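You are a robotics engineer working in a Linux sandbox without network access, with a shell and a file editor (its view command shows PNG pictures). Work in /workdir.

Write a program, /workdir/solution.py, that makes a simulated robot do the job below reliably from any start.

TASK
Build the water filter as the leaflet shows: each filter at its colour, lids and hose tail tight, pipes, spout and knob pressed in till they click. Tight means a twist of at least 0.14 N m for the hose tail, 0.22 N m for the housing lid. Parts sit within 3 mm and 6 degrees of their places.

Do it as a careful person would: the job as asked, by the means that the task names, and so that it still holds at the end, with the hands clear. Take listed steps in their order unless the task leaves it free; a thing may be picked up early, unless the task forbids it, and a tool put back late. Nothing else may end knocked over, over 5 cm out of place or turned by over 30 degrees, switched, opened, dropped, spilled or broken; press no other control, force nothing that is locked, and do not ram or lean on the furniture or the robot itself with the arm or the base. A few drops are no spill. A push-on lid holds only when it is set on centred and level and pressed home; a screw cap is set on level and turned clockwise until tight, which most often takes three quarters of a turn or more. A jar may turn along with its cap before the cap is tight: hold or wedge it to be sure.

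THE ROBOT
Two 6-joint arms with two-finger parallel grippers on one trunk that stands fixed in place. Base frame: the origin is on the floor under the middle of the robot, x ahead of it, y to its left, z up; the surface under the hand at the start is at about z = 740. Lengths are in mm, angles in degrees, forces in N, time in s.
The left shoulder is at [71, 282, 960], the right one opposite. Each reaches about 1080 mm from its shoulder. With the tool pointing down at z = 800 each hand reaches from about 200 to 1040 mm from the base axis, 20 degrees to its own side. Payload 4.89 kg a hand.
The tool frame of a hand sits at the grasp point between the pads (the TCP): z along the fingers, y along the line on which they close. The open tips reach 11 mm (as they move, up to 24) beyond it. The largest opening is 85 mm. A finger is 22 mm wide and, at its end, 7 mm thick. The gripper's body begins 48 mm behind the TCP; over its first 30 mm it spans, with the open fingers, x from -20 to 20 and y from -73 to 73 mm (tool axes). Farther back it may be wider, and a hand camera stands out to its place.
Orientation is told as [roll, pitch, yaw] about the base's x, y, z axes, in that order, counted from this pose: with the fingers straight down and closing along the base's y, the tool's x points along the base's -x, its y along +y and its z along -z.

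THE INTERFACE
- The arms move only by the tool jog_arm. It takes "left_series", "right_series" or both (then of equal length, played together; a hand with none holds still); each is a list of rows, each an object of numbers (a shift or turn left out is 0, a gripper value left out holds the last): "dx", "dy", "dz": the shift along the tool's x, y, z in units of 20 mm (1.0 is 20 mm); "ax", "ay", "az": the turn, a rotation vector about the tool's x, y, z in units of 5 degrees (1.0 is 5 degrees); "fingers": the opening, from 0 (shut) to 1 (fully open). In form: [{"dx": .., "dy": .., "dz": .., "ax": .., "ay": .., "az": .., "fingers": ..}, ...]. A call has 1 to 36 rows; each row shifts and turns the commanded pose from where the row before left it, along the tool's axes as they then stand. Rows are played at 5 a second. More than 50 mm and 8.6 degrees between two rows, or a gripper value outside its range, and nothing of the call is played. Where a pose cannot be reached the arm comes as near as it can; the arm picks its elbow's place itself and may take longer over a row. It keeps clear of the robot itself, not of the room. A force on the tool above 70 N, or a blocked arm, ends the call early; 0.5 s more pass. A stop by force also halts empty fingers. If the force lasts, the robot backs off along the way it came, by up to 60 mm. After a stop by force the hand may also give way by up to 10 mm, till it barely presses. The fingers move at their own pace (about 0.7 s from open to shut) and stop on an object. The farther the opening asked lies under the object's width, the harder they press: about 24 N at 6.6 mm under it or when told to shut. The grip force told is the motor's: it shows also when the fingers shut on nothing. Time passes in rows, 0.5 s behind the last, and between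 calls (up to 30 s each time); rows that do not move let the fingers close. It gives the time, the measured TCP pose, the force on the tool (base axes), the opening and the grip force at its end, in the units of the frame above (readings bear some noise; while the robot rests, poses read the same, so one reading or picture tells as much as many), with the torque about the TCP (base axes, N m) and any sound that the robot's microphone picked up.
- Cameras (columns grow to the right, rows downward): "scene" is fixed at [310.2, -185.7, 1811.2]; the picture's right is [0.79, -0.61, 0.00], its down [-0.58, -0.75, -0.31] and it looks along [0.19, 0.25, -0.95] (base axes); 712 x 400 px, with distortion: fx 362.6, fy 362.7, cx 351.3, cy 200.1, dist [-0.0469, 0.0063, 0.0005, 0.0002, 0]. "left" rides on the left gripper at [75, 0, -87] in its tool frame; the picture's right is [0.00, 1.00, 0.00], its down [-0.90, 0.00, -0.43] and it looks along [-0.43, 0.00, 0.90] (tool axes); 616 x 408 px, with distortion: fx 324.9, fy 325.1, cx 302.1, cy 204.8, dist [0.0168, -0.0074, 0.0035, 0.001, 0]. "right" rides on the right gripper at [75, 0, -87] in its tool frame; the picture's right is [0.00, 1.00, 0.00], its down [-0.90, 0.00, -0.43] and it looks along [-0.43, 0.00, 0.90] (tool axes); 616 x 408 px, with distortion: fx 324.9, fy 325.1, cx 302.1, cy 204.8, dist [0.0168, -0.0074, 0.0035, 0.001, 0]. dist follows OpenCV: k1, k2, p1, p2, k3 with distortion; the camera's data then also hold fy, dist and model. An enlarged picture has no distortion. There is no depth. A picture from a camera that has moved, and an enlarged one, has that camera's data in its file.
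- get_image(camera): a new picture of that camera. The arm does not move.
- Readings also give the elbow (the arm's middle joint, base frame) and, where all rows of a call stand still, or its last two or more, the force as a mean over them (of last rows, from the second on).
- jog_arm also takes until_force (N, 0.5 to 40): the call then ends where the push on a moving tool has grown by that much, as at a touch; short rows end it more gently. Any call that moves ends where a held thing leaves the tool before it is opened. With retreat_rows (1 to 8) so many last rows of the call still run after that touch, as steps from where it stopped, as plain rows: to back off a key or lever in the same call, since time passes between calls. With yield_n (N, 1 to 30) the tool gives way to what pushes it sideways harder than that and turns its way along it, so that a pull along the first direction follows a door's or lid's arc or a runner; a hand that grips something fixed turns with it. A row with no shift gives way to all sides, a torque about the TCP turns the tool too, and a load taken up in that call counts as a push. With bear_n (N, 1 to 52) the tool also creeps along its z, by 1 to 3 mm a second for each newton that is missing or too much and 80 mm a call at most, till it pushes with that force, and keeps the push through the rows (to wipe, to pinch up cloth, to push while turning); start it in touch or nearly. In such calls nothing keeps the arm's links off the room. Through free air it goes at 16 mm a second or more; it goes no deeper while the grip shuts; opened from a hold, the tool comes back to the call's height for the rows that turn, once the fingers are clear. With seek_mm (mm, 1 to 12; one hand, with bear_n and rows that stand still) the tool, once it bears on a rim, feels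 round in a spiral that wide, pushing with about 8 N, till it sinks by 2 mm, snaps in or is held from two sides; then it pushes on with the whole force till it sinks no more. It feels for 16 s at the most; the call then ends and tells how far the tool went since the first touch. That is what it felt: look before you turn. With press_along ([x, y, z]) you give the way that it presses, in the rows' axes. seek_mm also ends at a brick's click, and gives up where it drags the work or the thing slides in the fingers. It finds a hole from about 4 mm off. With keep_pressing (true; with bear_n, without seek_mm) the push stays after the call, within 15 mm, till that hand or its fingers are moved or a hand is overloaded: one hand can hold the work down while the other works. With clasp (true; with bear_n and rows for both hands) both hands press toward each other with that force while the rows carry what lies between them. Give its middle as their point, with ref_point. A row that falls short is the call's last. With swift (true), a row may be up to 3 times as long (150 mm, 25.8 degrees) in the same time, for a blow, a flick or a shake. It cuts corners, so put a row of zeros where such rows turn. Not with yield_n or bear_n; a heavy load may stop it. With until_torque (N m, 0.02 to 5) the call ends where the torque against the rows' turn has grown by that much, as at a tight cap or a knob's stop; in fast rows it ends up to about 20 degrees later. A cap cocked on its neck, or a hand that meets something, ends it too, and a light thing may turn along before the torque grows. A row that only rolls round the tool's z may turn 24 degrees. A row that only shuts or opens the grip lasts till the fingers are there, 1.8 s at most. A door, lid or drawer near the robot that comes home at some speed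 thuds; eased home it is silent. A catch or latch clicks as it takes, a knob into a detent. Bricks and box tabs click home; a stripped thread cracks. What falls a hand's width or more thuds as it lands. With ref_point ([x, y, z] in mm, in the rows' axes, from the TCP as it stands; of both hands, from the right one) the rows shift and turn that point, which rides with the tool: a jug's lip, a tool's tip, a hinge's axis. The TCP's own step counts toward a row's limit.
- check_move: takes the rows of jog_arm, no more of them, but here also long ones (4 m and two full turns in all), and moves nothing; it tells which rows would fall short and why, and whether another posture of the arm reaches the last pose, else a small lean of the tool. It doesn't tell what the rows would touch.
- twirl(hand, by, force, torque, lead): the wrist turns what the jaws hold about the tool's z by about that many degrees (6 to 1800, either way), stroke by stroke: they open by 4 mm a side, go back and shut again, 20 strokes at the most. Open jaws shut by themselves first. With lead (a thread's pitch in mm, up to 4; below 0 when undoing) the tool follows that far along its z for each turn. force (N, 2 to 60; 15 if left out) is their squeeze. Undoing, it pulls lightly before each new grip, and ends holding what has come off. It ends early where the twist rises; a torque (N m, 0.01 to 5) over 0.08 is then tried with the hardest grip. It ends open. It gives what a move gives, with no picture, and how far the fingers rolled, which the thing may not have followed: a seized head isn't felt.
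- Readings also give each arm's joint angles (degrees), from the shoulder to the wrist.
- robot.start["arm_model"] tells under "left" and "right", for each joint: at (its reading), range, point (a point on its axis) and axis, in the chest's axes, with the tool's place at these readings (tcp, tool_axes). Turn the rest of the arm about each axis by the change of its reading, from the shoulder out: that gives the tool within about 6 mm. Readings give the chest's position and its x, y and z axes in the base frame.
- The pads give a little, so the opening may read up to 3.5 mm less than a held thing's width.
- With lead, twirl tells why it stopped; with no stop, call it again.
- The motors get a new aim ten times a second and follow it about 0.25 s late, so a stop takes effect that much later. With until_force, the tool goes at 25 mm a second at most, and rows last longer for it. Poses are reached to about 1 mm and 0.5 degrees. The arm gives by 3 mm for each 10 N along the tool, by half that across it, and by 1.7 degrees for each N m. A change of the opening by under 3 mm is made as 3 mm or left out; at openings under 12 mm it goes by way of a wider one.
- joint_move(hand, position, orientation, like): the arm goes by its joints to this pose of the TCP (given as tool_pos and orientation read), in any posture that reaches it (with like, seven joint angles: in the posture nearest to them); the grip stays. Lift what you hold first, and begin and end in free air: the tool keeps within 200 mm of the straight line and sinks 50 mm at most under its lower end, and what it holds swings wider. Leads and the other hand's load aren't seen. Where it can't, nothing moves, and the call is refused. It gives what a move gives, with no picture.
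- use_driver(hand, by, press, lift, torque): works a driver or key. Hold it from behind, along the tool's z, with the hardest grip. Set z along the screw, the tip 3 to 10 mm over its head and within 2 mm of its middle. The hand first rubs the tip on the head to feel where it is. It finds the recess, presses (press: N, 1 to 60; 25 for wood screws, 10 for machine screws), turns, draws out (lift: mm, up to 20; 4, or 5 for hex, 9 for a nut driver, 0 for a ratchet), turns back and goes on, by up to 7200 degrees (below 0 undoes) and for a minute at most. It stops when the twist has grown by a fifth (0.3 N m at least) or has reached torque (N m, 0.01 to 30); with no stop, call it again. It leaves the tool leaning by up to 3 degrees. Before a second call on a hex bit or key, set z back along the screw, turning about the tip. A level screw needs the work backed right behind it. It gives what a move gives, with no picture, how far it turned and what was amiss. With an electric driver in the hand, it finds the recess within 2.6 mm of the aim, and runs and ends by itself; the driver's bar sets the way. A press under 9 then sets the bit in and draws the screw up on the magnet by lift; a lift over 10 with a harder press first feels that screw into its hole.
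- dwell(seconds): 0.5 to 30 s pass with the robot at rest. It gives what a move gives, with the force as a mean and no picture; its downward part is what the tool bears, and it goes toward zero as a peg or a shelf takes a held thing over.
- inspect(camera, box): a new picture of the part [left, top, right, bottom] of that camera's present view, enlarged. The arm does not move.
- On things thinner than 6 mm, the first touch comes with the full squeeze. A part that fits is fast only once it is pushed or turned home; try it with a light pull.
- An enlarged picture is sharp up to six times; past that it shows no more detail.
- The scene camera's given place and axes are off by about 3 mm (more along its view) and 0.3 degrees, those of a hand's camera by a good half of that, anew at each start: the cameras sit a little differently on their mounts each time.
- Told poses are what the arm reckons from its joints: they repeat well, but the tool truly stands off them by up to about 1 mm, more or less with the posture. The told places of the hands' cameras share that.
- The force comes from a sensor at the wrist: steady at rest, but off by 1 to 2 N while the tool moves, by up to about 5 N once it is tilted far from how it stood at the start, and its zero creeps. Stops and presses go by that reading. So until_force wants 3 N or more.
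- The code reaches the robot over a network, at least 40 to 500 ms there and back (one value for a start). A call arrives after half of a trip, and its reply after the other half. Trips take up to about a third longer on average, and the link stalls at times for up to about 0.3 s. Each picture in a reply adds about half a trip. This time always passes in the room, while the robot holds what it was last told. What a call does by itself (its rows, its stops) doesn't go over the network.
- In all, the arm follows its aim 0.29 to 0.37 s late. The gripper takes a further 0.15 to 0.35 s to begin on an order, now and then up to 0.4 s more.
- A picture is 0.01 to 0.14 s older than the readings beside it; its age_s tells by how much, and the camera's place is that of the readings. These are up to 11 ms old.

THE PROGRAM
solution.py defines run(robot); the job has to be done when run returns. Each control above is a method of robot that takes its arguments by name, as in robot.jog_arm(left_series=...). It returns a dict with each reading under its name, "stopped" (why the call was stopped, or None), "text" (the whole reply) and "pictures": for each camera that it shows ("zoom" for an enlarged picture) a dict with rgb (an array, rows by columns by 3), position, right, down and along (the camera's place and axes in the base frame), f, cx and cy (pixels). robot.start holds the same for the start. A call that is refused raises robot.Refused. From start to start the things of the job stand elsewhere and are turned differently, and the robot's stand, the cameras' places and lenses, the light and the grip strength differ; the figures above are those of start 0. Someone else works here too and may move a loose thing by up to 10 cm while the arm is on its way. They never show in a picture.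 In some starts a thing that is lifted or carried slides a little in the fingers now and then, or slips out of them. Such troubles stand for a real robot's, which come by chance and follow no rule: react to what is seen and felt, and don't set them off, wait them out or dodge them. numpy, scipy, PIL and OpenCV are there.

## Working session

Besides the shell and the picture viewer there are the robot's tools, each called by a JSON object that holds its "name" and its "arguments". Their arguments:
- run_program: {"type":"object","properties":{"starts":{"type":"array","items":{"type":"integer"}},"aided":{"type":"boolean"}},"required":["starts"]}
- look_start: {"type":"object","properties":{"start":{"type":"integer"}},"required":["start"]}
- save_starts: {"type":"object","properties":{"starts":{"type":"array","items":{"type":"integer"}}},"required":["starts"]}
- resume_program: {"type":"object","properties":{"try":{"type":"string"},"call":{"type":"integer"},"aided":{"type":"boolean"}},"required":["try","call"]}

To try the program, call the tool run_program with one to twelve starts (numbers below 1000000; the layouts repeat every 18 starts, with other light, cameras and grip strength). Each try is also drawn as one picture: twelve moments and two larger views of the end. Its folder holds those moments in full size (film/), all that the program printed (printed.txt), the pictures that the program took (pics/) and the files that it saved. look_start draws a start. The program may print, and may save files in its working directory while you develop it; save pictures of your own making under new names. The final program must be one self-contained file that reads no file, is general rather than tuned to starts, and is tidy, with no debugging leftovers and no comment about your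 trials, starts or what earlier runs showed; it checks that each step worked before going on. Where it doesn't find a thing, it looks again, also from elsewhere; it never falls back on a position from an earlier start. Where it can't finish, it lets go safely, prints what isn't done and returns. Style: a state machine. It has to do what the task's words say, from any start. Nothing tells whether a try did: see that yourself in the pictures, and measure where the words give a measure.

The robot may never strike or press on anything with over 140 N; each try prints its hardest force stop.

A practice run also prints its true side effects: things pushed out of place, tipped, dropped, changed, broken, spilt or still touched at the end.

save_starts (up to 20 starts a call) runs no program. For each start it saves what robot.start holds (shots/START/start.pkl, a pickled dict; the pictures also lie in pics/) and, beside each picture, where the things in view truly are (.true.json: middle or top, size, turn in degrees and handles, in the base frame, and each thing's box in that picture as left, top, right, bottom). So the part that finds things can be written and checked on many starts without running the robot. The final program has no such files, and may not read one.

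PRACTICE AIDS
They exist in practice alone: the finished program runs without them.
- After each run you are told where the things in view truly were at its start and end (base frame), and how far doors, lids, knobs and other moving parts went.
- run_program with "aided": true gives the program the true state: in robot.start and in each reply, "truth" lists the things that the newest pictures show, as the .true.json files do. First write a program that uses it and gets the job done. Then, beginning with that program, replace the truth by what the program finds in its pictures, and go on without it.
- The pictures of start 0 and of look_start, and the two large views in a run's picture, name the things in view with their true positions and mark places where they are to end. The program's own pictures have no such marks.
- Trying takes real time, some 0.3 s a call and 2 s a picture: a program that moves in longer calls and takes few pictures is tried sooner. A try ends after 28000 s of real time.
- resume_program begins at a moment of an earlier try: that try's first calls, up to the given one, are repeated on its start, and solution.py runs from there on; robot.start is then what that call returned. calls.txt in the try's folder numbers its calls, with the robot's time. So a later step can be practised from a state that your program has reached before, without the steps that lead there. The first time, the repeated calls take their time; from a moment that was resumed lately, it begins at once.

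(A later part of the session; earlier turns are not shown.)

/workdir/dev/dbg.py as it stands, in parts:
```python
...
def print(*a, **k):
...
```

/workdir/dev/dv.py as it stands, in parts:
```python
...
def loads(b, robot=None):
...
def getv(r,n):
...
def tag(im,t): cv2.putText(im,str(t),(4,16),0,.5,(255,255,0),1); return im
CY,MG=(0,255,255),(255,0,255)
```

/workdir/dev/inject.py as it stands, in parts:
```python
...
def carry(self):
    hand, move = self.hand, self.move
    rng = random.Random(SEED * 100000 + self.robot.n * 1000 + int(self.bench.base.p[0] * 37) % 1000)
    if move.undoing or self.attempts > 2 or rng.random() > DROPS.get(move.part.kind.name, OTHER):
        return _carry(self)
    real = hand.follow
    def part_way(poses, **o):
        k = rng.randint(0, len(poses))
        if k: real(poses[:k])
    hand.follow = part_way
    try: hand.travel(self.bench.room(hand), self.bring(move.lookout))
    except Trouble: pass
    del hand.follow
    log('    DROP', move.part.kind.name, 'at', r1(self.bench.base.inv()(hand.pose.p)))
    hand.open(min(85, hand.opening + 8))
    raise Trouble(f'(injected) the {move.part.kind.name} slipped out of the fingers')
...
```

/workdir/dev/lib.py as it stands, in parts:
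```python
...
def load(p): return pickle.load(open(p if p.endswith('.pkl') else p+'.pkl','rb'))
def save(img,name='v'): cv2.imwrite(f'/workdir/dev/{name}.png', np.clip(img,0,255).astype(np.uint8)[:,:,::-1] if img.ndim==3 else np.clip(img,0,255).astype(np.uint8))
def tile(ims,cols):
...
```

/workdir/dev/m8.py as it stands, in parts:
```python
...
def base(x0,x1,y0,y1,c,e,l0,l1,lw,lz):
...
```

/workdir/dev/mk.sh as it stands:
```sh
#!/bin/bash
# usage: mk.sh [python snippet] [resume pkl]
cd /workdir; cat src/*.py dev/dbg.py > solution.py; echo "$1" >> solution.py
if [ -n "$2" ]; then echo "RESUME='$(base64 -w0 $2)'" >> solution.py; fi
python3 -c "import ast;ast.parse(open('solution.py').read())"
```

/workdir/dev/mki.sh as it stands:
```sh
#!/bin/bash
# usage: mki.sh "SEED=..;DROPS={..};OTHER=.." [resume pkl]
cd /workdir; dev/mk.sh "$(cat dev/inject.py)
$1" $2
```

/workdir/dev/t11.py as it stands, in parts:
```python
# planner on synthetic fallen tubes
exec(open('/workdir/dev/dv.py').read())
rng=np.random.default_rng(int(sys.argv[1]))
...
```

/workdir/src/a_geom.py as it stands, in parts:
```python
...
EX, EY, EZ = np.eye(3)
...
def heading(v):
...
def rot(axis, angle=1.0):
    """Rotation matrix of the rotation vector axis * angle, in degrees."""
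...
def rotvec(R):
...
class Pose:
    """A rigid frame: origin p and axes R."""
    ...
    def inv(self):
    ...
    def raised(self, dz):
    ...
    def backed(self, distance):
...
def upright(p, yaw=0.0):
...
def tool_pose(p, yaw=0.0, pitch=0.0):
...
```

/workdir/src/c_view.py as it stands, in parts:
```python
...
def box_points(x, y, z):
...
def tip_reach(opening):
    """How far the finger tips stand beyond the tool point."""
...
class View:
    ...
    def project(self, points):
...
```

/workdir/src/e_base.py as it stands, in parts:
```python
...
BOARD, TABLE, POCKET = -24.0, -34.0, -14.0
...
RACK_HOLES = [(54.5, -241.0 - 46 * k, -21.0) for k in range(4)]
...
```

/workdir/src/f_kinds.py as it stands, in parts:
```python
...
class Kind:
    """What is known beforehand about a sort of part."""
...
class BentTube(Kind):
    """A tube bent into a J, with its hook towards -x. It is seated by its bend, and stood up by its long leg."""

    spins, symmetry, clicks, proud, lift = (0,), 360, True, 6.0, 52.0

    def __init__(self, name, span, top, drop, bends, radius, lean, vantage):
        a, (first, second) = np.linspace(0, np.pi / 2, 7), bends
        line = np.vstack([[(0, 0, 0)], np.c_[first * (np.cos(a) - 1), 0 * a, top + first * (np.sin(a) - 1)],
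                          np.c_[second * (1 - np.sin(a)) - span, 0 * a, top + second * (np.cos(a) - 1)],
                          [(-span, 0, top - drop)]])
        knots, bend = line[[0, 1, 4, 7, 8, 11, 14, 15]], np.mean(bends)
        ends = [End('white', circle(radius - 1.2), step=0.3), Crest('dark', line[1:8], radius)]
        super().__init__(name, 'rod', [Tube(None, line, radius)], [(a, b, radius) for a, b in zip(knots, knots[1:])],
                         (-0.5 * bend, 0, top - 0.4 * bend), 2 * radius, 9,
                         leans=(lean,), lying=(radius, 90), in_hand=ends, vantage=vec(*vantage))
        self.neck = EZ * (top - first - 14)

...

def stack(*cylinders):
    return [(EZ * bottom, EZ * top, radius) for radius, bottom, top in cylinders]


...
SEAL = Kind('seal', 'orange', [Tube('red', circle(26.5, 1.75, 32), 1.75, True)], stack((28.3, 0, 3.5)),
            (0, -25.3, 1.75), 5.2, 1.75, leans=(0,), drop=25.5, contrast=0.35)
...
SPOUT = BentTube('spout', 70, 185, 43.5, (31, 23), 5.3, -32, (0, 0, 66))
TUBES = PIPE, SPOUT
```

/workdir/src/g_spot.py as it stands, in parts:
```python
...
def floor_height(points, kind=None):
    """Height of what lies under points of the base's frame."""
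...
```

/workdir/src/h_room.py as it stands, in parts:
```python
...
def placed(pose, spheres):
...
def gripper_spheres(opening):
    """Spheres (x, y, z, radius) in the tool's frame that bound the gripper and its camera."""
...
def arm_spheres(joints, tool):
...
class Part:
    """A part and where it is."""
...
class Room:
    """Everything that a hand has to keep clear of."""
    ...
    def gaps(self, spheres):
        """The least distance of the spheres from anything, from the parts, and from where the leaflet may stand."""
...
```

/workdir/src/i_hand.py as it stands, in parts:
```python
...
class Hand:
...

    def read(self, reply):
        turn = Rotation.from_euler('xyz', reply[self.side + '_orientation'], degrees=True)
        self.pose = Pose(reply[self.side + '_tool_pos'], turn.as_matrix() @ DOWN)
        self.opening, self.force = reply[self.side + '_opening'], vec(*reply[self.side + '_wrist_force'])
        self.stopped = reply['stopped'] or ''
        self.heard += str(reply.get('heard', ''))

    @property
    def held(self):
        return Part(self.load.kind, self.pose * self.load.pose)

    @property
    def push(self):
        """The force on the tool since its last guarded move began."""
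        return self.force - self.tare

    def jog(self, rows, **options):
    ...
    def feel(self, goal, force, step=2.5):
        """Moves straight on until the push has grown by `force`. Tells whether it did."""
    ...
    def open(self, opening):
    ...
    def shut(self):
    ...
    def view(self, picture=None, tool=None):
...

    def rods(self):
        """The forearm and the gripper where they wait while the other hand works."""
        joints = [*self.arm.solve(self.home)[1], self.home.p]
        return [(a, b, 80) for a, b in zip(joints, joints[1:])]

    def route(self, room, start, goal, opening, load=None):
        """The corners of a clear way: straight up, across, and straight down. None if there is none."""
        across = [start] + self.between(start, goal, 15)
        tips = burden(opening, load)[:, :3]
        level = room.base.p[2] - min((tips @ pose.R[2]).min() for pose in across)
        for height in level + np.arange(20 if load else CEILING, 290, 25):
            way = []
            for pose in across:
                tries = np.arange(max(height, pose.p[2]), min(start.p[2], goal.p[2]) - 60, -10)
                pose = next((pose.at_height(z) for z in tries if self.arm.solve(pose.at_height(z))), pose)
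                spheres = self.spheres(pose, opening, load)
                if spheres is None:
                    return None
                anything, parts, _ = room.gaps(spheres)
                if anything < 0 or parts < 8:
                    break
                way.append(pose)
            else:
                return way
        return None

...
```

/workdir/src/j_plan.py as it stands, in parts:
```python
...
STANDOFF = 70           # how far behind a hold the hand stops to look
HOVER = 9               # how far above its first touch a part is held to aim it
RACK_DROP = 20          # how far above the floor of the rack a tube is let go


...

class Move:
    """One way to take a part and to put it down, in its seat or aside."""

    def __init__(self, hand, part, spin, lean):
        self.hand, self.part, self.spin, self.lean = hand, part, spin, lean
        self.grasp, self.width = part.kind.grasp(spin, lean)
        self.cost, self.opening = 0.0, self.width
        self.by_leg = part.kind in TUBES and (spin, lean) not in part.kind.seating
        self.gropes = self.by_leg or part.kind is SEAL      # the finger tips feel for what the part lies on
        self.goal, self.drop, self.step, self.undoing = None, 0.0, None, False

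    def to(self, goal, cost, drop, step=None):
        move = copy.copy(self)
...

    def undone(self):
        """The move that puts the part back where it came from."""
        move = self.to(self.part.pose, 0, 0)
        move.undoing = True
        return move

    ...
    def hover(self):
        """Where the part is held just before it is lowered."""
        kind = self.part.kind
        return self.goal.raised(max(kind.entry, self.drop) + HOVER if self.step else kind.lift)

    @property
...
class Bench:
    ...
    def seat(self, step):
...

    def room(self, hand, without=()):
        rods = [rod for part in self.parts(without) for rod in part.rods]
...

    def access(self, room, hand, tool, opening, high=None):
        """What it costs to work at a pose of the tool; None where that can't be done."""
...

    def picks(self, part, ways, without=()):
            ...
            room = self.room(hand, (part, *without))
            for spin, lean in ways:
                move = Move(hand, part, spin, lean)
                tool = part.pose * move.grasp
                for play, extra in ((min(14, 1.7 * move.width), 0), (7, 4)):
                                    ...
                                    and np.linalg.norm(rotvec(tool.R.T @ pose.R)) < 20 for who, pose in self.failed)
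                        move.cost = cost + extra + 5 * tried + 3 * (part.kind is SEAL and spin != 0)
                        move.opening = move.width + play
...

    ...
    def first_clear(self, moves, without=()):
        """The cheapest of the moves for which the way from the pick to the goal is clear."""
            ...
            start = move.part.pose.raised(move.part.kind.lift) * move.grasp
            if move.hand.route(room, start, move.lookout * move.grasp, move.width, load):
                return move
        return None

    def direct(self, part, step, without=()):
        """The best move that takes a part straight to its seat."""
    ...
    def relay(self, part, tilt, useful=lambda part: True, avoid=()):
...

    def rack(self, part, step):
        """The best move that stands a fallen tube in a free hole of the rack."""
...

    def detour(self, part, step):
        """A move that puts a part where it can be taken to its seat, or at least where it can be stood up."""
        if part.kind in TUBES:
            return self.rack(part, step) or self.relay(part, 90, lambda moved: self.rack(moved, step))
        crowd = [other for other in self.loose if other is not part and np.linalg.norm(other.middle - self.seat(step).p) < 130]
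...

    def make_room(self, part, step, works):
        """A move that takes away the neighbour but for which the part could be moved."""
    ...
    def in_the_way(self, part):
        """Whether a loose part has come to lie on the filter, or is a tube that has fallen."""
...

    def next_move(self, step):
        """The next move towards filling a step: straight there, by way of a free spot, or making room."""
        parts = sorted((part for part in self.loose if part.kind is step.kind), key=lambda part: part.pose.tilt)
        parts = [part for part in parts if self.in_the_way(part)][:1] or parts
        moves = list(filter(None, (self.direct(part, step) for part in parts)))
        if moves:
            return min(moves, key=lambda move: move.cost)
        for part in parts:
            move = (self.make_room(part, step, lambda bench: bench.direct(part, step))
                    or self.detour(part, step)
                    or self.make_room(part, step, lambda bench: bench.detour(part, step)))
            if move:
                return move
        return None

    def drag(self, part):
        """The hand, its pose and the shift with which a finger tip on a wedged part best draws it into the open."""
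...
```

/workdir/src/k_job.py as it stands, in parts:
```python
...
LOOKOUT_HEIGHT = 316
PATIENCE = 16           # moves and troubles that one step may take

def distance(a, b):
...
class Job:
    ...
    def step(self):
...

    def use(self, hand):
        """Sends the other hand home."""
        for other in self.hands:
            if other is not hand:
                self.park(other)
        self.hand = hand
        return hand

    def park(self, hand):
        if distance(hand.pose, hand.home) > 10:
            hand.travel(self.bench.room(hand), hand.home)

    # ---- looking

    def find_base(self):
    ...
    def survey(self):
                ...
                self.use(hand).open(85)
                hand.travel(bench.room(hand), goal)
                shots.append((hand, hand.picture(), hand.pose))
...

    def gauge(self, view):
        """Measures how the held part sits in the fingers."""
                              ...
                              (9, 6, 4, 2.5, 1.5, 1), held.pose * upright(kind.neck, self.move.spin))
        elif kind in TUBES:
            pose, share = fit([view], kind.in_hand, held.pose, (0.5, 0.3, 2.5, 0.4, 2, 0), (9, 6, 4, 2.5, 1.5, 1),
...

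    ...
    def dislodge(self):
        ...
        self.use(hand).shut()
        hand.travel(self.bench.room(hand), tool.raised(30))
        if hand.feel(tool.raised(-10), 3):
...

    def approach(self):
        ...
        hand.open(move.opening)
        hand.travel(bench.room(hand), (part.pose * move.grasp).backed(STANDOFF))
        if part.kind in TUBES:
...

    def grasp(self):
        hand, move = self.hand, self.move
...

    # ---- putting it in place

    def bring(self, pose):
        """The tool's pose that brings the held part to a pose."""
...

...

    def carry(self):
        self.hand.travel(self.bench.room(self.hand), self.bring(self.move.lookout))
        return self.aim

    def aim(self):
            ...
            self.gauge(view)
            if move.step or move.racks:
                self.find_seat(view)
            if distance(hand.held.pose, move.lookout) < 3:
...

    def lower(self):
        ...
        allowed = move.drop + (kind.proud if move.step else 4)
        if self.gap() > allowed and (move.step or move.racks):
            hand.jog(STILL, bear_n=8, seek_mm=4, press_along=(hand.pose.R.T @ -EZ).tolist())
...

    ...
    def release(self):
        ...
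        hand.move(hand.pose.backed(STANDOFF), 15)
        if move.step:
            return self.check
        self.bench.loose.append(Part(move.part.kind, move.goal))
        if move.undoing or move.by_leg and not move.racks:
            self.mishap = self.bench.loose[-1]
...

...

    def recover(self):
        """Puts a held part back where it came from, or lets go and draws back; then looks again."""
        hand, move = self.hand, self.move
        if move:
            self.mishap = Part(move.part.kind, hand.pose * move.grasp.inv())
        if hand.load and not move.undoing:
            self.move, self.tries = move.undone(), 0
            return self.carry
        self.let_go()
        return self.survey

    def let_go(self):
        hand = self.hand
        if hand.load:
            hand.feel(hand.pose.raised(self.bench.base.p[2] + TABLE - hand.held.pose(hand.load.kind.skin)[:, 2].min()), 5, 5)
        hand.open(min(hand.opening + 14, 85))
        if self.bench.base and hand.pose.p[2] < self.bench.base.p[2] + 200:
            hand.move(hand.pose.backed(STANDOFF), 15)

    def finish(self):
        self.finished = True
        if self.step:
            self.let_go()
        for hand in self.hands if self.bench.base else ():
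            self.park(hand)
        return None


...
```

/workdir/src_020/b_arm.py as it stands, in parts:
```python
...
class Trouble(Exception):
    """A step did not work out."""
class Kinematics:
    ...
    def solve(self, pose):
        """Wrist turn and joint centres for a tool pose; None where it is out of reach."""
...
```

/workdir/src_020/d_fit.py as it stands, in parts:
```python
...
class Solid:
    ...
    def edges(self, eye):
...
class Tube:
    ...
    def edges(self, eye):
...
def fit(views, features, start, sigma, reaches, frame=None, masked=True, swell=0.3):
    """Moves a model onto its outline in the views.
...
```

```bash
cd /workdir && python3 dev/l.py 022 463 700 | grep -v "^  [0-9]* t" ; cat > dev/g1.py <<'EOF'
exec(open('/workdir/dev/dv.py').read())
ims=[]
for n in map(int,sys.argv[2:]):
    v=getv(sys.argv[1],n); h=v.job.hand; im=v.rgb.copy()*1.2
    if h.load:
        for f in h.load.kind.outline:
            p=h.held.pose
            for u in v.project(p(f.edges(p.inv()(v.camera.p))[0]))[::2]:
                x,y=int(round(u[0])),int(round(u[1]))
                if 0<=x<616 and 0<=y<408: im[y,x]=CY
    ims.append(tag(np.ascontiguousarray(im[::-1,::-1]),n))
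save(tile(ims,2))
EOF
ls runs/022_start279/v3[6-9]* runs/022_start279/v4[01]*; cat dev/lib.py
```

```text
[463] SURVEY
    fallen link pipe 1.26 [-36.9,-316.7,-18.8] tilt 90 err [-1.8,3.0,1.2] tilt 90.0/90
    find_parts 11.2s
    base [729.4,19.7,773.9] -0.06 [(link,30,-331,1),(link,30,-287,1),(spou,19,-379,1),(link,-37,-317,90)]
[487] DISLODGE
[493] SURVEY
    fallen link pipe 1.25 [-39.5,-317.8,-19.0] tilt 90 err [-2.2,2.6,0.8] tilt 90.3/90
    find_parts 10.9s
    base [729.7,19.3,773.9] -0.08 [(link,30,-331,1),(link,31,-287,1),(spou,19,-379,1),(link,-39,-318,90)]
[515] DISLODGE
[521] SURVEY
    fallen link pipe 1.25 [-45.5,-316.3,-18.2] tilt 90 err [-2.2,3.2,1.8] tilt 89.9/90
    find_parts 10.8s
    base [729.6,19.5,774.1] -0.07 [(link,30,-331,1),(link,30,-287,1),(spou,19,-379,1),(link,-45,-316,90)]
[545] DISLODGE
[551] SURVEY
    fallen link pipe 1.27 [-69.0,-310.0,-19.9] tilt 89 err [-2.7,2.6,-0.2] tilt 89.5/90
    find_parts 10.1s
    base [729.8,19.5,773.7] -0.09 [(link,30,-331,1),(link,31,-288,1),(spou,19,-379,1),(link,-69,-310,89)]
[573] DISLODGE
[578] SURVEY
    fallen link pipe 1.27 [-115.0,-309.3,-18.1] tilt 90 err [-3.5,3.4,1.8] tilt 90.2/90
    find_parts 10.9s
    base [729.8,19.6,773.9] -0.05 [(link,30,-331,1),(link,30,-288,1),(spou,19,-379,1),(link,-115,-309,90)]
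[602] APPROACH link pipe right spin 270 lean -90 cost 2.3 drop 0.0 aside from [614.5,-289.6,755.8] to [592.7,-59.8,753.9]
[604] GRASP
    gauge 0.96 vs nominal [-0.7,0.8,-0.5] [-0.6,0.2,0.4] err [-2.5,3.5,0.6] tilt 89.7/90
[610] CARRY gap 52.1 off [8.7,-148.9]
[611] AIM gap 52.8 off [-0.2,-0.7]
    gauge 1.0 vs nominal [1.1,-2.9,-0.2] [-2.1,-0.4,1.0] err [-0.7,-4.0,-1.1] tilt 88.6/90
    gauge 0.98 vs nominal [1.0,-5.6,-0.2] [-3.2,-0.3,0.6] err [-0.8,-4.4,-1.5] tilt 88.9/92
[615] LOWER gap 50.4 off [1.1,-0.1]
[616] RELEASE gap 1.4 off [0.4,-0.2]
[618] SURVEY
    fallen link pipe 1.23 [-114.1,0.5,-19.0] tilt 90 err [-1.4,-3.8,1.4] tilt 90.0/90
    find_parts 11.6s
    base [729.7,19.5,774.4] -0.1 [(link,30,-288,1),(link,30,-331,1),(spou,19,-379,1),(link,-114,0,90)]
[642] APPROACH link pipe left spin 270 lean -45 cost 19.4 drop 20.0 aside from [615.6,20.2,755.4] to [783.8,-221.6,753.4]
[644] GRASP
!! Trouble: the link pipe slipped out of the fingers.
[649] RECOVER
[651] SURVEY
    fallen link pipe 1.21 [-105.8,6.9,-20.2] tilt 89 err [-0.5,-3.5,-0.2] tilt 89.2/90
    find_parts 9.7s
    base [730.2,19.5,774.0] -0.06 [(link,30,-331,1),(link,30,-287,1),(spou,19,-379,1),(link,-106,7,89)]
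[675] FINISH
!! undone [15,16,17,18]
runs/022_start279/v360.pkl
runs/022_start279/v369.pkl
runs/022_start279/v371.pkl
runs/022_start279/v384.pkl
runs/022_start279/v386.pkl
runs/022_start279/v388.pkl
runs/022_start279/v390.pkl
runs/022_start279/v392.pkl
runs/022_start279/v394.pkl
runs/022_start279/v396.pkl
runs/022_start279/v399.pkl
runs/022_start279/v401.pkl
runs/022_start279/v403.pkl
runs/022_start279/v405.pkl
runs/022_start279/v413.pkl
runs/022_start279/v415.pkl
runs/022_start279/v417.pkl
runs/022_start279/v419.pkl
import pickle,glob,sys,os,json
for f in sorted(glob.glob('/workdir/src/*.py')): exec(compile(open(f).read(),f,'exec'))
np.set_printoptions(suppress=True,linewidth=200)
def load(p): return pickle.load(open(p if p.endswith('.pkl') else p+'.pkl','rb'))
def save(img,name='v'): cv2.imwrite(f'/workdir/dev/{name}.png', np.clip(img,0,255).astype(np.uint8)[:,:,::-1] if img.ndim==3 else np.clip(img,0,255).astype(np.uint8))
def tile(ims,cols):
    h=max(i.shape[0] for i in ims); w=max(i.shape[1] for i in ims)
    W=np.zeros((h*((len(ims)+cols-1)//cols),w*cols,3),np.float32)
    for k,i in enumerate(ims):
        if i.ndim==2: i=np.dstack([i]*3)
        W[(k//cols)*h:(k//cols)*h+i.shape[0],(k%cols)*w:(k%cols)*w+i.shape[1]]=i
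    return W
def ortho(v,z,x0,x1,y0,y1,res):
    X,Y=np.meshgrid(np.arange(x1,x0,-res),np.arange(y1,y0,-res),indexing='ij')
    uv=v.project(np.dstack([X,Y,np.full_like(X,z)]))
    return sample(v.rgb,uv)*v.inside(uv)[...,None]
def dots(im,uv,col=(0,255,255),k=1):
    for u in (uv+.5)*k-.5:
        if 0<=u[0]<im.shape[1]-1 and 0<=u[1]<im.shape[0]-1: im[int(round(u[1])),int(round(u[0]))]=col
def overlay(v,pose,features,im=None,col=(0,255,255),k=1):
    if im is None: im=cv2.resize(v.rgb,None,fx=k,fy=k,interpolation=cv2.INTER_CUBIC)*1.3
    for f in features:
        p=f.edges(pose.inv()(v.camera.p))[0]
        if len(p): dots(im,v.project(pose(p)),col,k)
    return im
def topose(s,h): return Pose(s[h+'_tool_pos'], Rotation.from_euler('xyz', s[h+'_orientation'], degrees=True).as_matrix() @ DOWN)
```

```bash
cd /workdir && python3 dev/g1.py 022 369 371 413 415 610 612
```

```text
(no output)
```

View /workdir/dev/v.png

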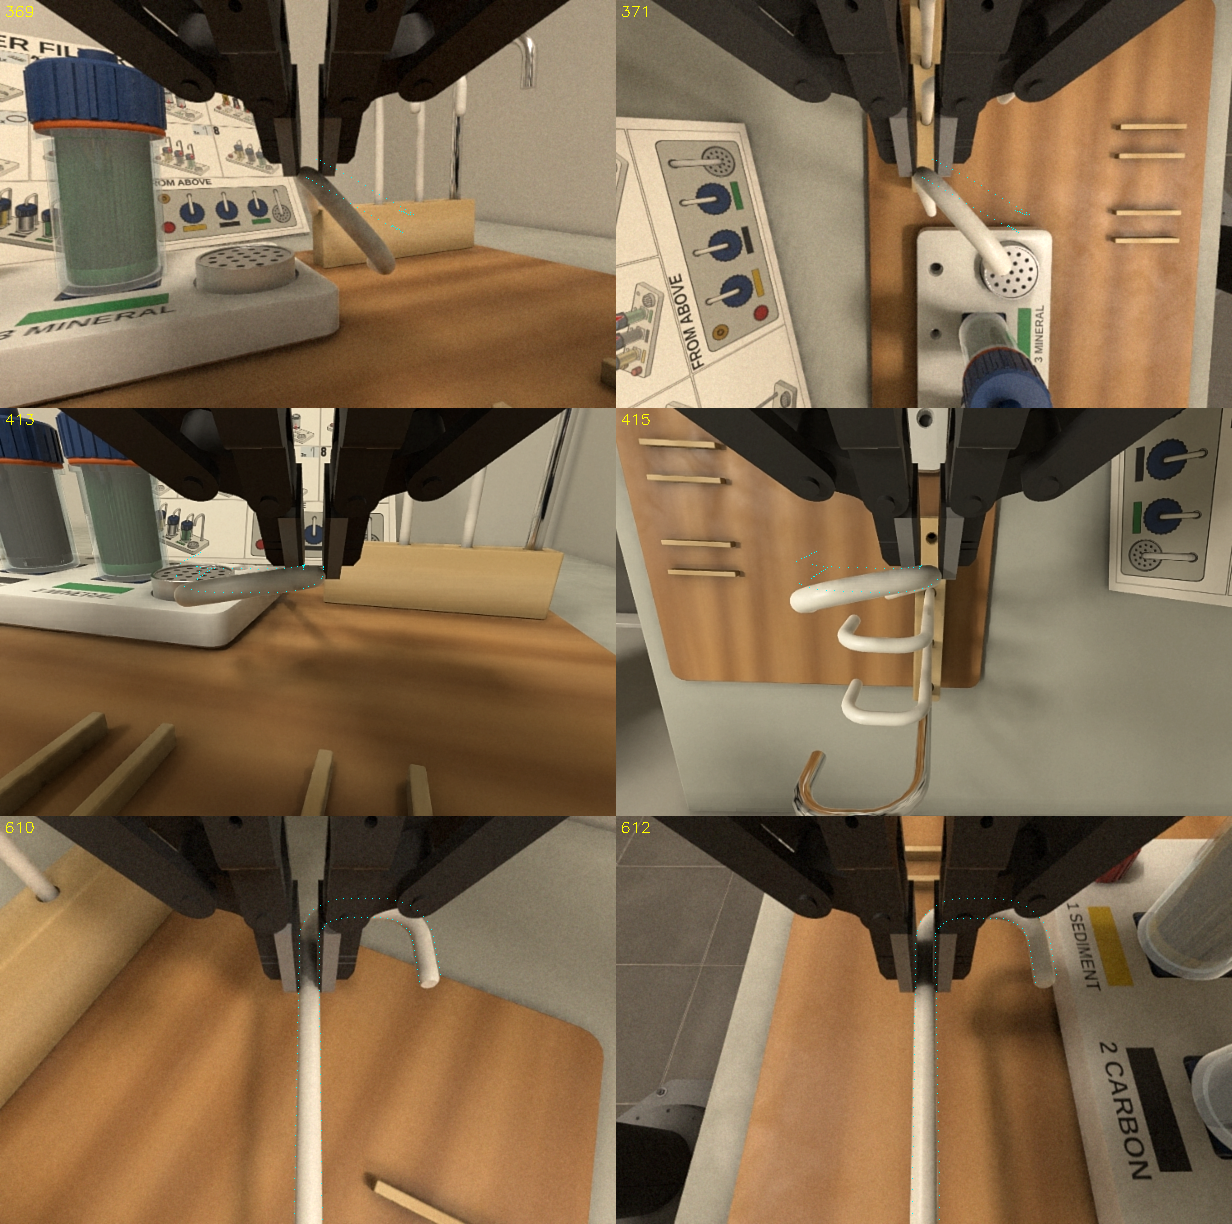

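```bash
cd /workdir && ls runs/022_start279/v4[3-9]* | tr '\n' ' ' | sed 's/runs.022_start279.//g'; python3 dev/g1.py 022 435 437 439 441
```

```text
v435.pkl v437.pkl v439.pkl v441.pkl v443.pkl v445.pkl v447.pkl v451.pkl v453.pkl v455.pkl v457.pkl v466.pkl v468.pkl v470.pkl v472.pkl v474.pkl v476.pkl v478.pkl v481.pkl v483.pkl v485.pkl v487.pkl v496.pkl v498.pkl 
```

View /workdir/dev/v.png

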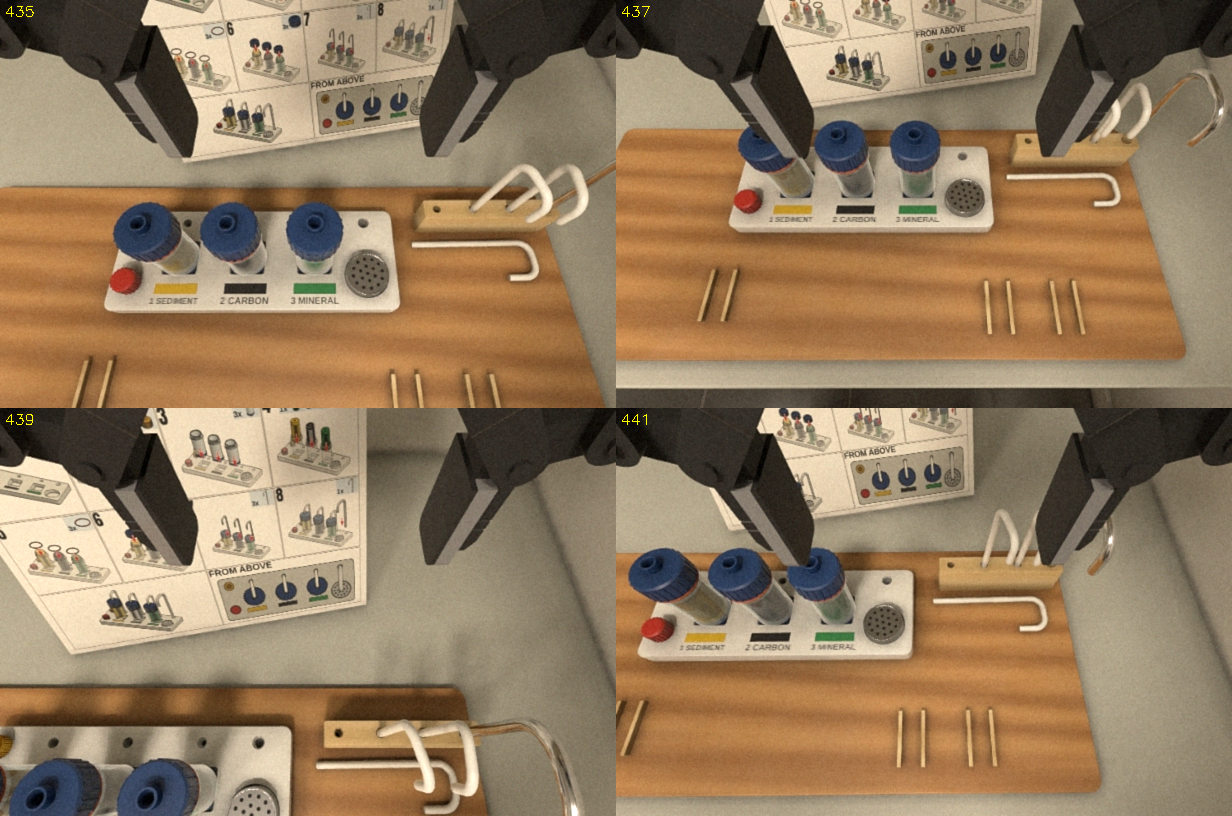

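```bash
cd /workdir && cp -r src src_022 && python3 - <<'EOF'
def sub(p, old, new, cnt=1):
    s=open(p).read(); assert s.count(old)>=1, (p, old); open(p,'w').write(s.replace(old,new) if cnt==0 else s.replace(old,new,cnt))
def between(p, a, b, new):
    s=open(p).read(); i=s.index(a); j=s.index(b,i); open(p,'w').write(s[:i]+new+s[j:])
F='src/f_kinds.py'
sub(F,'''It is seated by its bend, and stood up by its long leg."""''','''It is seated by its bend; a fallen one is taken at any site."""''')
between(F,"        self.neck = EZ","def stack(",'''        self.sites = [Pose(EZ * z) for z in range(20, top - first - 10, 25)]
        self.sites += [Pose(line[7:9].mean(0), rot(EY, 90)), Pose(line[-2:].mean(0))]

    def handling(self):
        itself, fingers = Room(Pose(), self.rods), gripper_spheres(round(self.width + 14))
        return [way for way in itertools.product(Kind.spins, (90, -90, 75, -75, 105, -105), self.sites)
                if itself.gaps(placed(self.grasp(*way)[0], fingers))[1] > 1]

    def grasp(self, spin, lean, site=None):
        if not site:
            return super().grasp(spin, lean)
        bite = self.width / 2 - 0.5 - 11 * abs(math.cos(math.radians(lean)))
        tool = tool_pose((0, 0, 0), spin, lean).backed(tip_reach(self.width) - bite)
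        return site * tool, self.width


''')
H='src/i_hand.py'
between(H,"    def rods(self):","    def route(",'''    def rods(self, tool):
        """Cylinders round the gripper and the arm at a pose, with some room to spare."""
        solution = self.arm.solve(tool)
        spheres = placed(tool, gripper_spheres(30))
        spheres = np.r_[spheres, arm_spheres(solution[1], tool)] if solution else spheres
        return [(s[:3] - 1.2 * s[3] * EZ, s[:3] + 1.2 * s[3] * EZ, 1.3 * s[3]) for s in spheres if s[3] > 5]

''')
J='src/j_plan.py'
sub(J,"RACK_DROP = 20          # how far above the floor of the rack a tube is let go\n","MEETINGS = box_points((-130,), (-80, 40, 160), (150, 220))      # where one hand may offer a tube to the other\n")
between(J,"class Move:","    def to(self",'''class Move:
    """One way to take a part and to bring it to its seat, aside, or to the other hand."""

    def __init__(self, hand, part, spin, lean, *site):
        self.hand, self.part, self.spin, self.lean, self.site = hand, part, spin, lean, site
        self.grasp, self.width = part.kind.grasp(spin, lean, *site)
        self.cost, self.opening = 0.0, self.width + 14
        self.gropes = bool(site) or part.kind is SEAL       # the finger tips feel for what the part lies on
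        self.goal, self.drop, self.step, self.onward, self.undoing = None, 0.0, None, None, False

''')
between(J,"    @property\n    def racks","    @property\n    def hover","")
sub(J,'''        kind = self.part.kind
        return self.goal.raised(max(kind.entry, self.drop) + HOVER if self.step else kind.lift)
''','''        kind = self.part.kind
        return self.goal.raised(max(kind.entry, self.drop) + HOVER if self.step else 0 if self.onward else kind.lift)
''')
between(J,"    def room(self","    def access(",'''    def partner(self, hand):
        return self.hands[hand is self.hands[0]]

    def room(self, hand, without=(), beside=None):
        """What a hand has to keep clear of while the other one is at home, or at the pose `beside`."""
        other = self.partner(hand)
        return Room(self.base, [rod for part in self.parts(without) for rod in part.rods] + other.rods(beside or other.home))

''')
sub(J,'''            for spin, lean in ways:
                move = Move(hand, part, spin, lean)
''','''            for way in ways:
                move = Move(hand, part, *way)
''')
sub(J,"3 * (part.kind is SEAL and spin != 0)","3 * (part.kind is SEAL and move.spin != 0)")
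sub(J,'''            if move.hand.route(room, start, move.lookout * move.grasp, move.width, load):
                return move
''','''            if move.hand.route(room, start, move.lookout * move.grasp, move.width, load):
                if not move.onward or self.can_meet(move):
                    return move
''')
between(J,"    def rack(self","    def detour(",'''    def free_hole(self, kind):
        """The pose of a tube in the hole of the rack that has the most room."""
        poses = [self.base * Pose(hole) for hole in (RACK_HOLES[3:] if kind is SPOUT else RACK_HOLES[:3])]
        return max(poses, key=lambda pose: self.room(self.hands[0]).gaps(Part(kind, pose).spheres)[1])

    def hand_over(self, part, step):
        """The best move that takes a fallen tube by its long leg and offers its bend to the other hand."""
        kind, moves = part.kind, []
        picks = self.picks(part, [way for way in kind.handling() if way[2] in kind.sites[1:4]])
        for giver, taker in (self.hands, self.hands[::-1]):
            onward = Move(taker, Part(kind, self.free_hole(kind)), *kind.seating[0])
            place = self.place(self.room(taker, (part,)), onward, self.seat(step), 0, True)
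            own, room = [pick for pick in picks if pick.hand is giver and place][:4], self.room(giver, (part,))
            for pick, point, yaw, pitch in itertools.product(own, self.base(MEETINGS), range(0, 360, 30), (-45, 45)):
                offer = tool_pose(point, yaw, pitch)
                goal = offer * pick.grasp.inv()
                tool = goal * onward.grasp
                giving = giver.spheres(offer, pick.opening, Part(kind, pick.grasp.inv()))
                taking = taker.spheres(tool, onward.opening)
                if goal.tilt > 65 or giving is None or taking is None or room.gaps(giving)[0] < 15:
                    continue
                gap = self.room(taker, (part,), offer).gaps(taking)[0]
                if gap > 10:
                    turns = giver.arm.solve(offer)[0], taker.arm.solve(tool)[0]
                    cost = place[0] + np.square(turns).sum() / 110 ** 2 + max(0, 40 - gap) / 8 + point[2] / 100
                    moves.append(pick.to(goal, cost, 0))
                    moves[-1].onward = onward.to(self.seat(step), *place, step)
        return self.first_clear(moves)

    def can_meet(self, move):
        """Whether the ways to and from a hand-over are clear."""
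        giver, onward, gone = move.hand, move.onward, (move.part,)
        taker, offer, tool = onward.hand, move.goal * move.grasp, move.goal * onward.grasp
        load = Part(move.part.kind, onward.grasp.inv())
        return (taker.route(self.room(taker, gone, offer), taker.home, tool.backed(STANDOFF), onward.opening)
                and giver.route(self.room(giver, gone, tool), offer.backed(STANDOFF), giver.home, move.opening)
                and taker.route(self.room(taker, gone), tool, onward.lookout * onward.grasp, onward.width, load))

''')
sub(J,'''            return self.rack(part, step) or self.relay(part, 90, lambda moved: self.rack(moved, step))''','''            return self.hand_over(part, step) or self.relay(part, 90, lambda moved: self.hand_over(moved, step))''')
between(J,"    def next_move(self","    def drag(",'''    def next_move(self, step):
        """The next move towards filling a step: straight there, by a detour, or making room."""
        parts = sorted((part for part in self.loose if part.kind is step.kind), key=lambda part: part.pose.tilt)
        for group in ([part for part in parts if self.in_the_way(part)], parts):
            moves = list(filter(None, (self.direct(part, step) for part in group)))
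            if moves:
                return min(moves, key=lambda move: move.cost)
            for part in group:
                move = (self.make_room(part, step, lambda bench: bench.direct(part, step))
                        or self.detour(part, step)
                        or self.make_room(part, step, lambda bench: bench.detour(part, step)))
                if move:
                    return move
        return None

''')
K='src/k_job.py'
sub(K,"PATIENCE = 16 ","PATIENCE = 24 ")
between(K,"    def use(self","    # ---- looking",'''    def use(self, hand):
        """Sends the other hand home."""
        self.park(self.bench.partner(hand))
        self.hand = hand
        return hand

    def travel(self, hand, goal):
        hand.travel(self.bench.room(hand, beside=self.bench.partner(hand).pose), goal)

    def park(self, hand):
        if distance(hand.pose, hand.home) > 10:
            self.travel(hand, hand.home)

''')
sub(K,"hand.travel(bench.room(hand), goal)","self.travel(hand, goal)")
sub(K,"hand.travel(self.bench.room(hand), tool.raised(30))","self.travel(hand, tool.raised(30))")
sub(K,"hand.travel(bench.room(hand), (part.pose","self.travel(hand, (part.pose")
sub(K,"self.hand.travel(self.bench.room(self.hand), self.bring(self.move.lookout))","self.travel(self.hand, self.bring(self.move.lookout))")
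between(K,"    def gauge(self","        elif kind in TUBES:",'''    def gauge(self, view, *others):
        """Measures how the held part sits in the fingers."""
        hand = self.hand
        kind, held = hand.load.kind, hand.held
        pads = hand.pose((0, 0, tip_reach(hand.width) - 6))
        if self.move.site:
            pose, share = fit([view, *others], kind.outline, held.pose, (2, 0.3, 1.5, 5, 3, 0.7),
                              (9, 6, 4, 2.5, 1.5, 1), Pose(pads, hand.pose.R))
''')
between(K,"    def grasp(self)","    # ---- putting it in place",'''    def take(self, hand, move, tool):
        """Goes in from the standoff and shuts the fingers on a part."""
        kind = move.part.kind
        hand.move(tool.backed(STANDOFF - 15))
        if hand.feel(tool.backed(5 * move.gropes), 6, 5):
            raise Trouble(f'the fingers met something on their way to the {kind.name}')
        if move.gropes:
            hand.feel(tool.raised(-3), 4, 1.5)
        hand.shut()
        if not max(move.width - 5, move.width / 2) < hand.opening < move.width + 3:
            raise Trouble(f'the {kind.name} was missed')
        error = hand.pose.inv() * tool
        along_pads = Pose(error.p * (1, 0, 1), rot(rotvec(error.R) * EY))
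        hand.load, hand.width = Part(kind, along_pads * move.grasp.inv()), hand.opening

    def grasp(self):
        hand, move = self.hand, self.move
        kind, tool = move.part.kind, move.part.pose * move.grasp
        self.bench.failed.append((hand, tool))
        self.take(hand, move, tool)
        self.bench.failed.pop()
        self.bench.loose.remove(move.part)
        hand.move(hand.pose.raised(kind.lift), 10)
        if kind not in TUBES or move.site:
            self.gauge(hand.view())
        return self.carry

    def hand_over(self):
        """The other hand takes the offered tube by its bend."""
        giver, move = self.hand, self.move
        taker = move.onward.hand
        taker.open(move.onward.opening)
        self.travel(taker, (giver.held.pose * move.onward.grasp).backed(STANDOFF))
        self.gauge(giver.view(), taker.view())
        self.take(taker, move.onward, giver.held.pose * move.onward.grasp)
        giver.open(move.opening)
        self.hand, self.move = taker, move.onward
        giver.move(giver.pose.backed(STANDOFF), 15)
        self.park(giver)
        return self.carry

''')
sub(K,'''self.bring(self.move.lookout))
        return self.aim
''','''self.bring(self.move.lookout))
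        return self.hand_over if self.move.onward else self.aim
''')
sub(K,"            if move.step or move.racks:\n","            if move.step:\n")
sub(K,"if self.gap() > allowed and (move.step or move.racks):","if self.gap() > allowed and move.step:")
sub(K,"if move.undoing or move.by_leg and not move.racks:","if move.undoing or move.site:")
between(K,"    def recover(self)","    def finish(",'''    def recover(self):
        """Puts a held part back where it came from, or lets go and draws back; then looks again."""
        hand, move = self.hand, self.move
        if move:
            self.mishap = Part(move.part.kind, hand.pose * move.grasp.inv())
        other = self.bench.partner(hand)
        if move and move.onward and distance(other.pose, other.home) > 10:
            other.open(move.onward.opening)
            other.move(other.pose.backed(STANDOFF), 15)
            self.park(other)
        if hand.load and not move.undoing:
            self.move, self.tries = move.undone(), 0
            return self.carry
        self.let_go()
        return self.survey

    def let_go(self):
        hand = self.hand
        if hand.load:
            lowest = hand.held.spheres[:, 2].min()
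            hand.feel(hand.pose.raised(self.bench.base.p[2] + TABLE - lowest), 5, 5)
        hand.open(min(hand.opening + 14, 85))
        if self.bench.base and hand.pose.p[2] < self.bench.base.p[2] + 200:
            hand.move(hand.pose.backed(STANDOFF), 15)

''')
sub(J,'''        move.undoing = True
''','''        move.onward, move.undoing = None, True
''')
EOF
sed -i 's/hand.travel(self.bench.room(hand), self.bring(move.lookout))/self.travel(hand, self.bring(move.lookout))/' dev/inject.py
cat > dev/t11.py <<'EOF'
# planner on synthetic fallen tubes
exec(open('/workdir/dev/dv.py').read())
rng=np.random.default_rng(int(sys.argv[1]))
for trial in range(int(sys.argv[2])):
    r,n=[('017_start237','s319'),('017_start248','s341'),('017_start235','s352'),('021_start275','s345')][trial%4]
    j=loads(load(f'/workdir/runs/{r}/{n}_plan')[2]); b=j.bench
    k=rng.integers(4); tubes=sorted([p for p in b.loose if p.kind in TUBES],key=lambda p:-p.pose.p[1])
    for i in range(k): b.steps[15+i].done=True
    b.loose=tubes[k+1:]; kind=tubes[k].kind
    for h in j.hands: h.pose=h.home
    while True:
        yaw=180+rng.normal(0,60); y=rng.uniform(-460,-190); x=rng.uniform(-40,60); face=rng.choice((90,-90))
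        pose=upright((x,y,0),yaw)*Pose(R=rot(EY,90)@rot(EZ,face)); z=floor_height(pose(kind.skin)).max()
        part=Part(kind,b.base*pose.raised(z+kind.width/2))
        if z<0 and b.room(j.hands[0]).gaps(part.spheres*(1,1,1,0)+(0,0,1,0))[0]>0: break
    b.loose.append(part); t=time.time(); m=b.detour(part,j.step)
    print(r[-3:],round(b.base.p[0]),k,kind.name[:4],round(x),round(y),round(yaw),face,'->',m and (m.hand.side,m.spin,m.lean,m.site[0].p[2],round(float(m.cost),1),np.round(b.base.inv()((m.goal*m.grasp).p)).tolist(),round(m.goal.tilt),round(heading(m.goal.z)),bool(m.onward)),round(time.time()-t,1),flush=True)
    if not m:
        print('   picks',[(p.hand.side[0],p.spin,p.lean,p.site[0].p[2]) for p in b.picks(part,kind.handling())][:8])
EOF
python3 dev/t11.py 1 32
```

```text
237 580 1 link 55 -421 229 -90 -> ('right', 270, 90, np.float64(45.0), 15.0, [-130.0, -80.0, 150.0], 45, 90, True) 1.4
248 732 0 link 35 -453 202 -90 -> ('right', 270, 105, np.float64(45.0), 16.5, [-130.0, -80.0, 150.0], 60, 120, True) 1.3
235 632 2 link 32 -200 240 90 -> ('right', 90, 90, np.float64(70.0), 14.2, [-130.0, -80.0, 150.0], 45, -150, True) 1.4
275 581 1 link 57 -417 155 -90 -> ('right', 270, 90, np.float64(132.5), 2.0, [-159.0, -67.0, 1.0], 90, -150, False) 4.8
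237 580 1 link 35 -322 174 -90 -> ('left', 270, 75, np.float64(70.0), 17.8, [-130.0, 160.0, 150.0], 30, 150, True) 1.9
248 732 0 link -39 -386 105 -90 -> ('right', 90, -75, np.float64(95.0), 19.0, [-130.0, 160.0, 150.0], 30, 60, True) 1.3
235 632 2 link 27 -453 225 90 -> ('right', 90, 105, np.float64(45.0), 16.1, [-130.0, -80.0, 150.0], 60, -150, True) 1.1
275 581 1 link -19 -253 227 -90 -> ('left', 270, 90, np.float64(70.0), 14.7, [-130.0, 160.0, 150.0], 45, 150, True) 2.6
237 580 3 spou -14 -458 195 -90 -> ('right', 270, 90, np.float64(45.0), 16.3, [-130.0, -80.0, 150.0], 45, 90, True) 1.4
248 732 1 link -14 -440 173 -90 -> ('right', 270, 90, np.float64(70.0), 14.5, [-130.0, -80.0, 150.0], 45, 120, True) 1.2
235 632 3 spou -2 -425 231 90 -> ('right', 90, 90, np.float64(45.0), 15.9, [-130.0, -80.0, 150.0], 45, -150, True) 1.3
275 581 1 link 19 -337 208 90 -> ('right', 90, 75, np.float64(95.0), 18.9, [-130.0, -80.0, 150.0], 30, -150, True) 1.3
237 580 3 spou -12 -405 120 90 -> ('right', 90, 90, np.float64(70.0), 15.6, [-130.0, 160.0, 150.0], 45, -120, True) 2.1
248 732 0 link 36 -246 156 -90 -> ('right', 270, 90, np.float64(45.0), 16.0, [-130.0, -80.0, 150.0], 45, 120, True) 1.7
235 632 2 link -27 -403 114 90 -> ('right', 90, 90, np.float64(95.0), 15.2, [-130.0, -80.0, 150.0], 45, -150, True) 2.1
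275 581 3 spou 56 -420 206 90 -> ('right', 90, 90, np.float64(45.0), 15.5, [-130.0, -80.0, 150.0], 45, -150, True) 1.5
237 580 1 link -9 -319 234 -90 -> ('right', 270, 75, np.float64(95.0), 20.1, [-130.0, -80.0, 150.0], 30, 90, True) 1.3
248 732 0 link 59 -406 222 90 -> ('right', 90, 90, np.float64(70.0), 14.5, [-130.0, -80.0, 150.0], 45, 180, True) 1.6
235 632 2 link 35 -383 230 90 -> ('right', 90, 90, np.float64(95.0), 15.4, [-130.0, -80.0, 150.0], 45, -150, True) 1.6
275 581 3 spou -38 -216 259 90 -> ('left', 270, -90, np.float64(95.0), 15.6, [-130.0, -80.0, 150.0], 45, -60, True) 2.5
237 580 3 spou -21 -451 141 -90 -> ('right', 270, 90, np.float64(45.0), 16.2, [-130.0, -80.0, 150.0], 45, 90, True) 1.4
248 732 1 link -35 -424 161 -90 -> ('right', 270, 90, np.float64(45.0), 14.4, [-130.0, -80.0, 150.0], 45, 120, True) 1.3
235 632 1 link -31 -363 95 -90 -> ('right', 270, 90, np.float64(95.0), 16.1, [-130.0, -80.0, 150.0], 45, 120, True) 2.7
275 581 2 link -11 -389 186 -90 -> ('left', 270, 90, np.float64(95.0), 15.2, [-130.0, 160.0, 150.0], 45, 150, True) 2.6
237 580 0 link -32 -455 176 90 -> ('right', 90, 90, np.float64(45.0), 13.9, [-130.0, -80.0, 150.0], 45, -150, True) 1.5
248 732 0 link -6 -356 182 90 -> ('right', 90, 90, np.float64(95.0), 15.2, [-130.0, -80.0, 150.0], 45, 180, True) 1.3
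235 632 1 link 53 -438 147 -90 -> ('right', 270, 90, np.float64(132.5), 2.0, [-159.0, -67.0, 1.0], 90, -150, False) 4.2
275 581 0 link 22 -289 232 90 -> ('left', 270, -90, np.float64(159.0), 2.0, [-197.0, -57.0, 1.0], 90, -120, False) 5.2
237 580 0 link -33 -256 240 -90 -> ('right', 90, -90, np.float64(70.0), 16.3, [-130.0, 40.0, 150.0], 45, 60, True) 2.3
248 732 2 link 16 -311 196 90 -> ('right', 90, 90, np.float64(95.0), 15.3, [-130.0, -80.0, 150.0], 45, 180, True) 1.4
235 632 3 spou -34 -234 232 -90 -> ('right', 270, 90, np.float64(45.0), 16.4, [-130.0, -80.0, 150.0], 45, 120, True) 2.0
275 581 1 link 18 -285 237 90 -> ('right', 270, -90, np.float64(159.0), 2.0, [-118.0, -81.0, 1.0], 90, -60, False) 5.4
```

```bash
cd /workdir && dev/mki.sh "SEED=1;DROPS={'link pipe':.6,'spout':.7};OTHER=0;Move.site=();Move.onward=None;PATIENCE=8" runs/021_start279/s326_plan.pkl
```

```text
(no output)
```

{"name": "resume_program", "arguments": {"try": "021_start279", "call": 326, "aided": true}}

```text
start 279: the program ran to its end; ended at 1719 s after 362 calls; force stops 0; side effects: none; picture: runs/023_start279/film.png
truly, at the start (base frame, mm): drip cup middle [560.0, -93.0, 763.0], turned 159.0 degrees; filter housing middle [810.0, 509.0, 766.0], turned 7.0 degrees; sediment filter middle [723.0, 232.0, 798.0], turned 165.0 degrees; housing seal middle [581.0, 185.0, 761.0], turned -90.0 degrees; filter housing middle [693.0, 382.0, 802.0], turned 76.0 degrees; carbon filter middle [575.0, 276.0, 798.0], turned -137.0 degrees; housing seal middle [566.0, -168.0, 761.0], turned -90.0 degrees; filter housing middle [552.0, 379.0, 802.0], turned 8.0 degrees; mineral filter middle [817.0, 284.0, 798.0], turned -94.0 degrees; housing seal middle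 [566.0, -252.0, 761.0], turned -90.0 degrees; hose tail middle [613.0, 92.0, 763.0], turned -69.0 degrees; flow knob middle [596.0, 10.0, 760.0], turned -90.0 degrees; housing lid middle [661.0, -230.0, 768.0], turned -90.0 degrees; link pipe middle [761.0, -221.0, 835.0], turned -90.0 degrees; housing lid middle [657.0, -401.0, 765.0], turned 170.0 degrees; link pipe middle [761.0, -267.0, 835.0], turned -90.0 degrees
truly, at the end (base frame, mm): drip cup middle [707.0, -131.0, 773.0], turned 127.0 degrees; filter housing middle [731.0, -65.0, 812.0], turned -90.0 degrees; sediment filter middle [729.0, 105.0, 826.0], turned 154.0 degrees; housing seal middle [730.0, 105.0, 852.0], turned -105.0 degrees; filter housing middle [730.0, 20.0, 812.0], turned 1.0 degrees; carbon filter middle [730.0, 19.0, 826.0], turned -153.0 degrees; housing seal middle [730.0, 20.0, 852.0], turned -115.0 degrees; filter housing middle [730.0, 105.0, 812.0], turned 1.0 degrees; mineral filter middle [730.0, -65.0, 826.0], turned -123.0 degrees; hose tail middle [772.0, 162.0, 792.0], turned -118.0 degrees; flow knob middle [698.0, 162.0, 785.0], turned -91.0 degrees; housing lid middle [730.0, 20.0, 871.0], turned -82.0 degrees; link pipe middle [754.0, 105.0, 842.0], turned -90.0 degrees; housing lid middle [731.0, -65.0, 871.0], turned -133.0 degrees; link pipe middle [754.0, 20.0, 842.0], turned -90.0 degrees; housing lid middle [730.0, 105.0, 871.0], turned -2.0 degrees
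Trouble: (injected) the link pipe slipped out of the fingers.
Trouble: (injected) the link pipe slipped out of the fingers.
Trouble: the link pipe does not go in.
Trouble: (injected) the spout slipped out of the fingers.
Trouble: the spout was missed.
Trouble: the spout was missed.
Trouble: the right hand did not arrive: it fell short.
undone [18]
```

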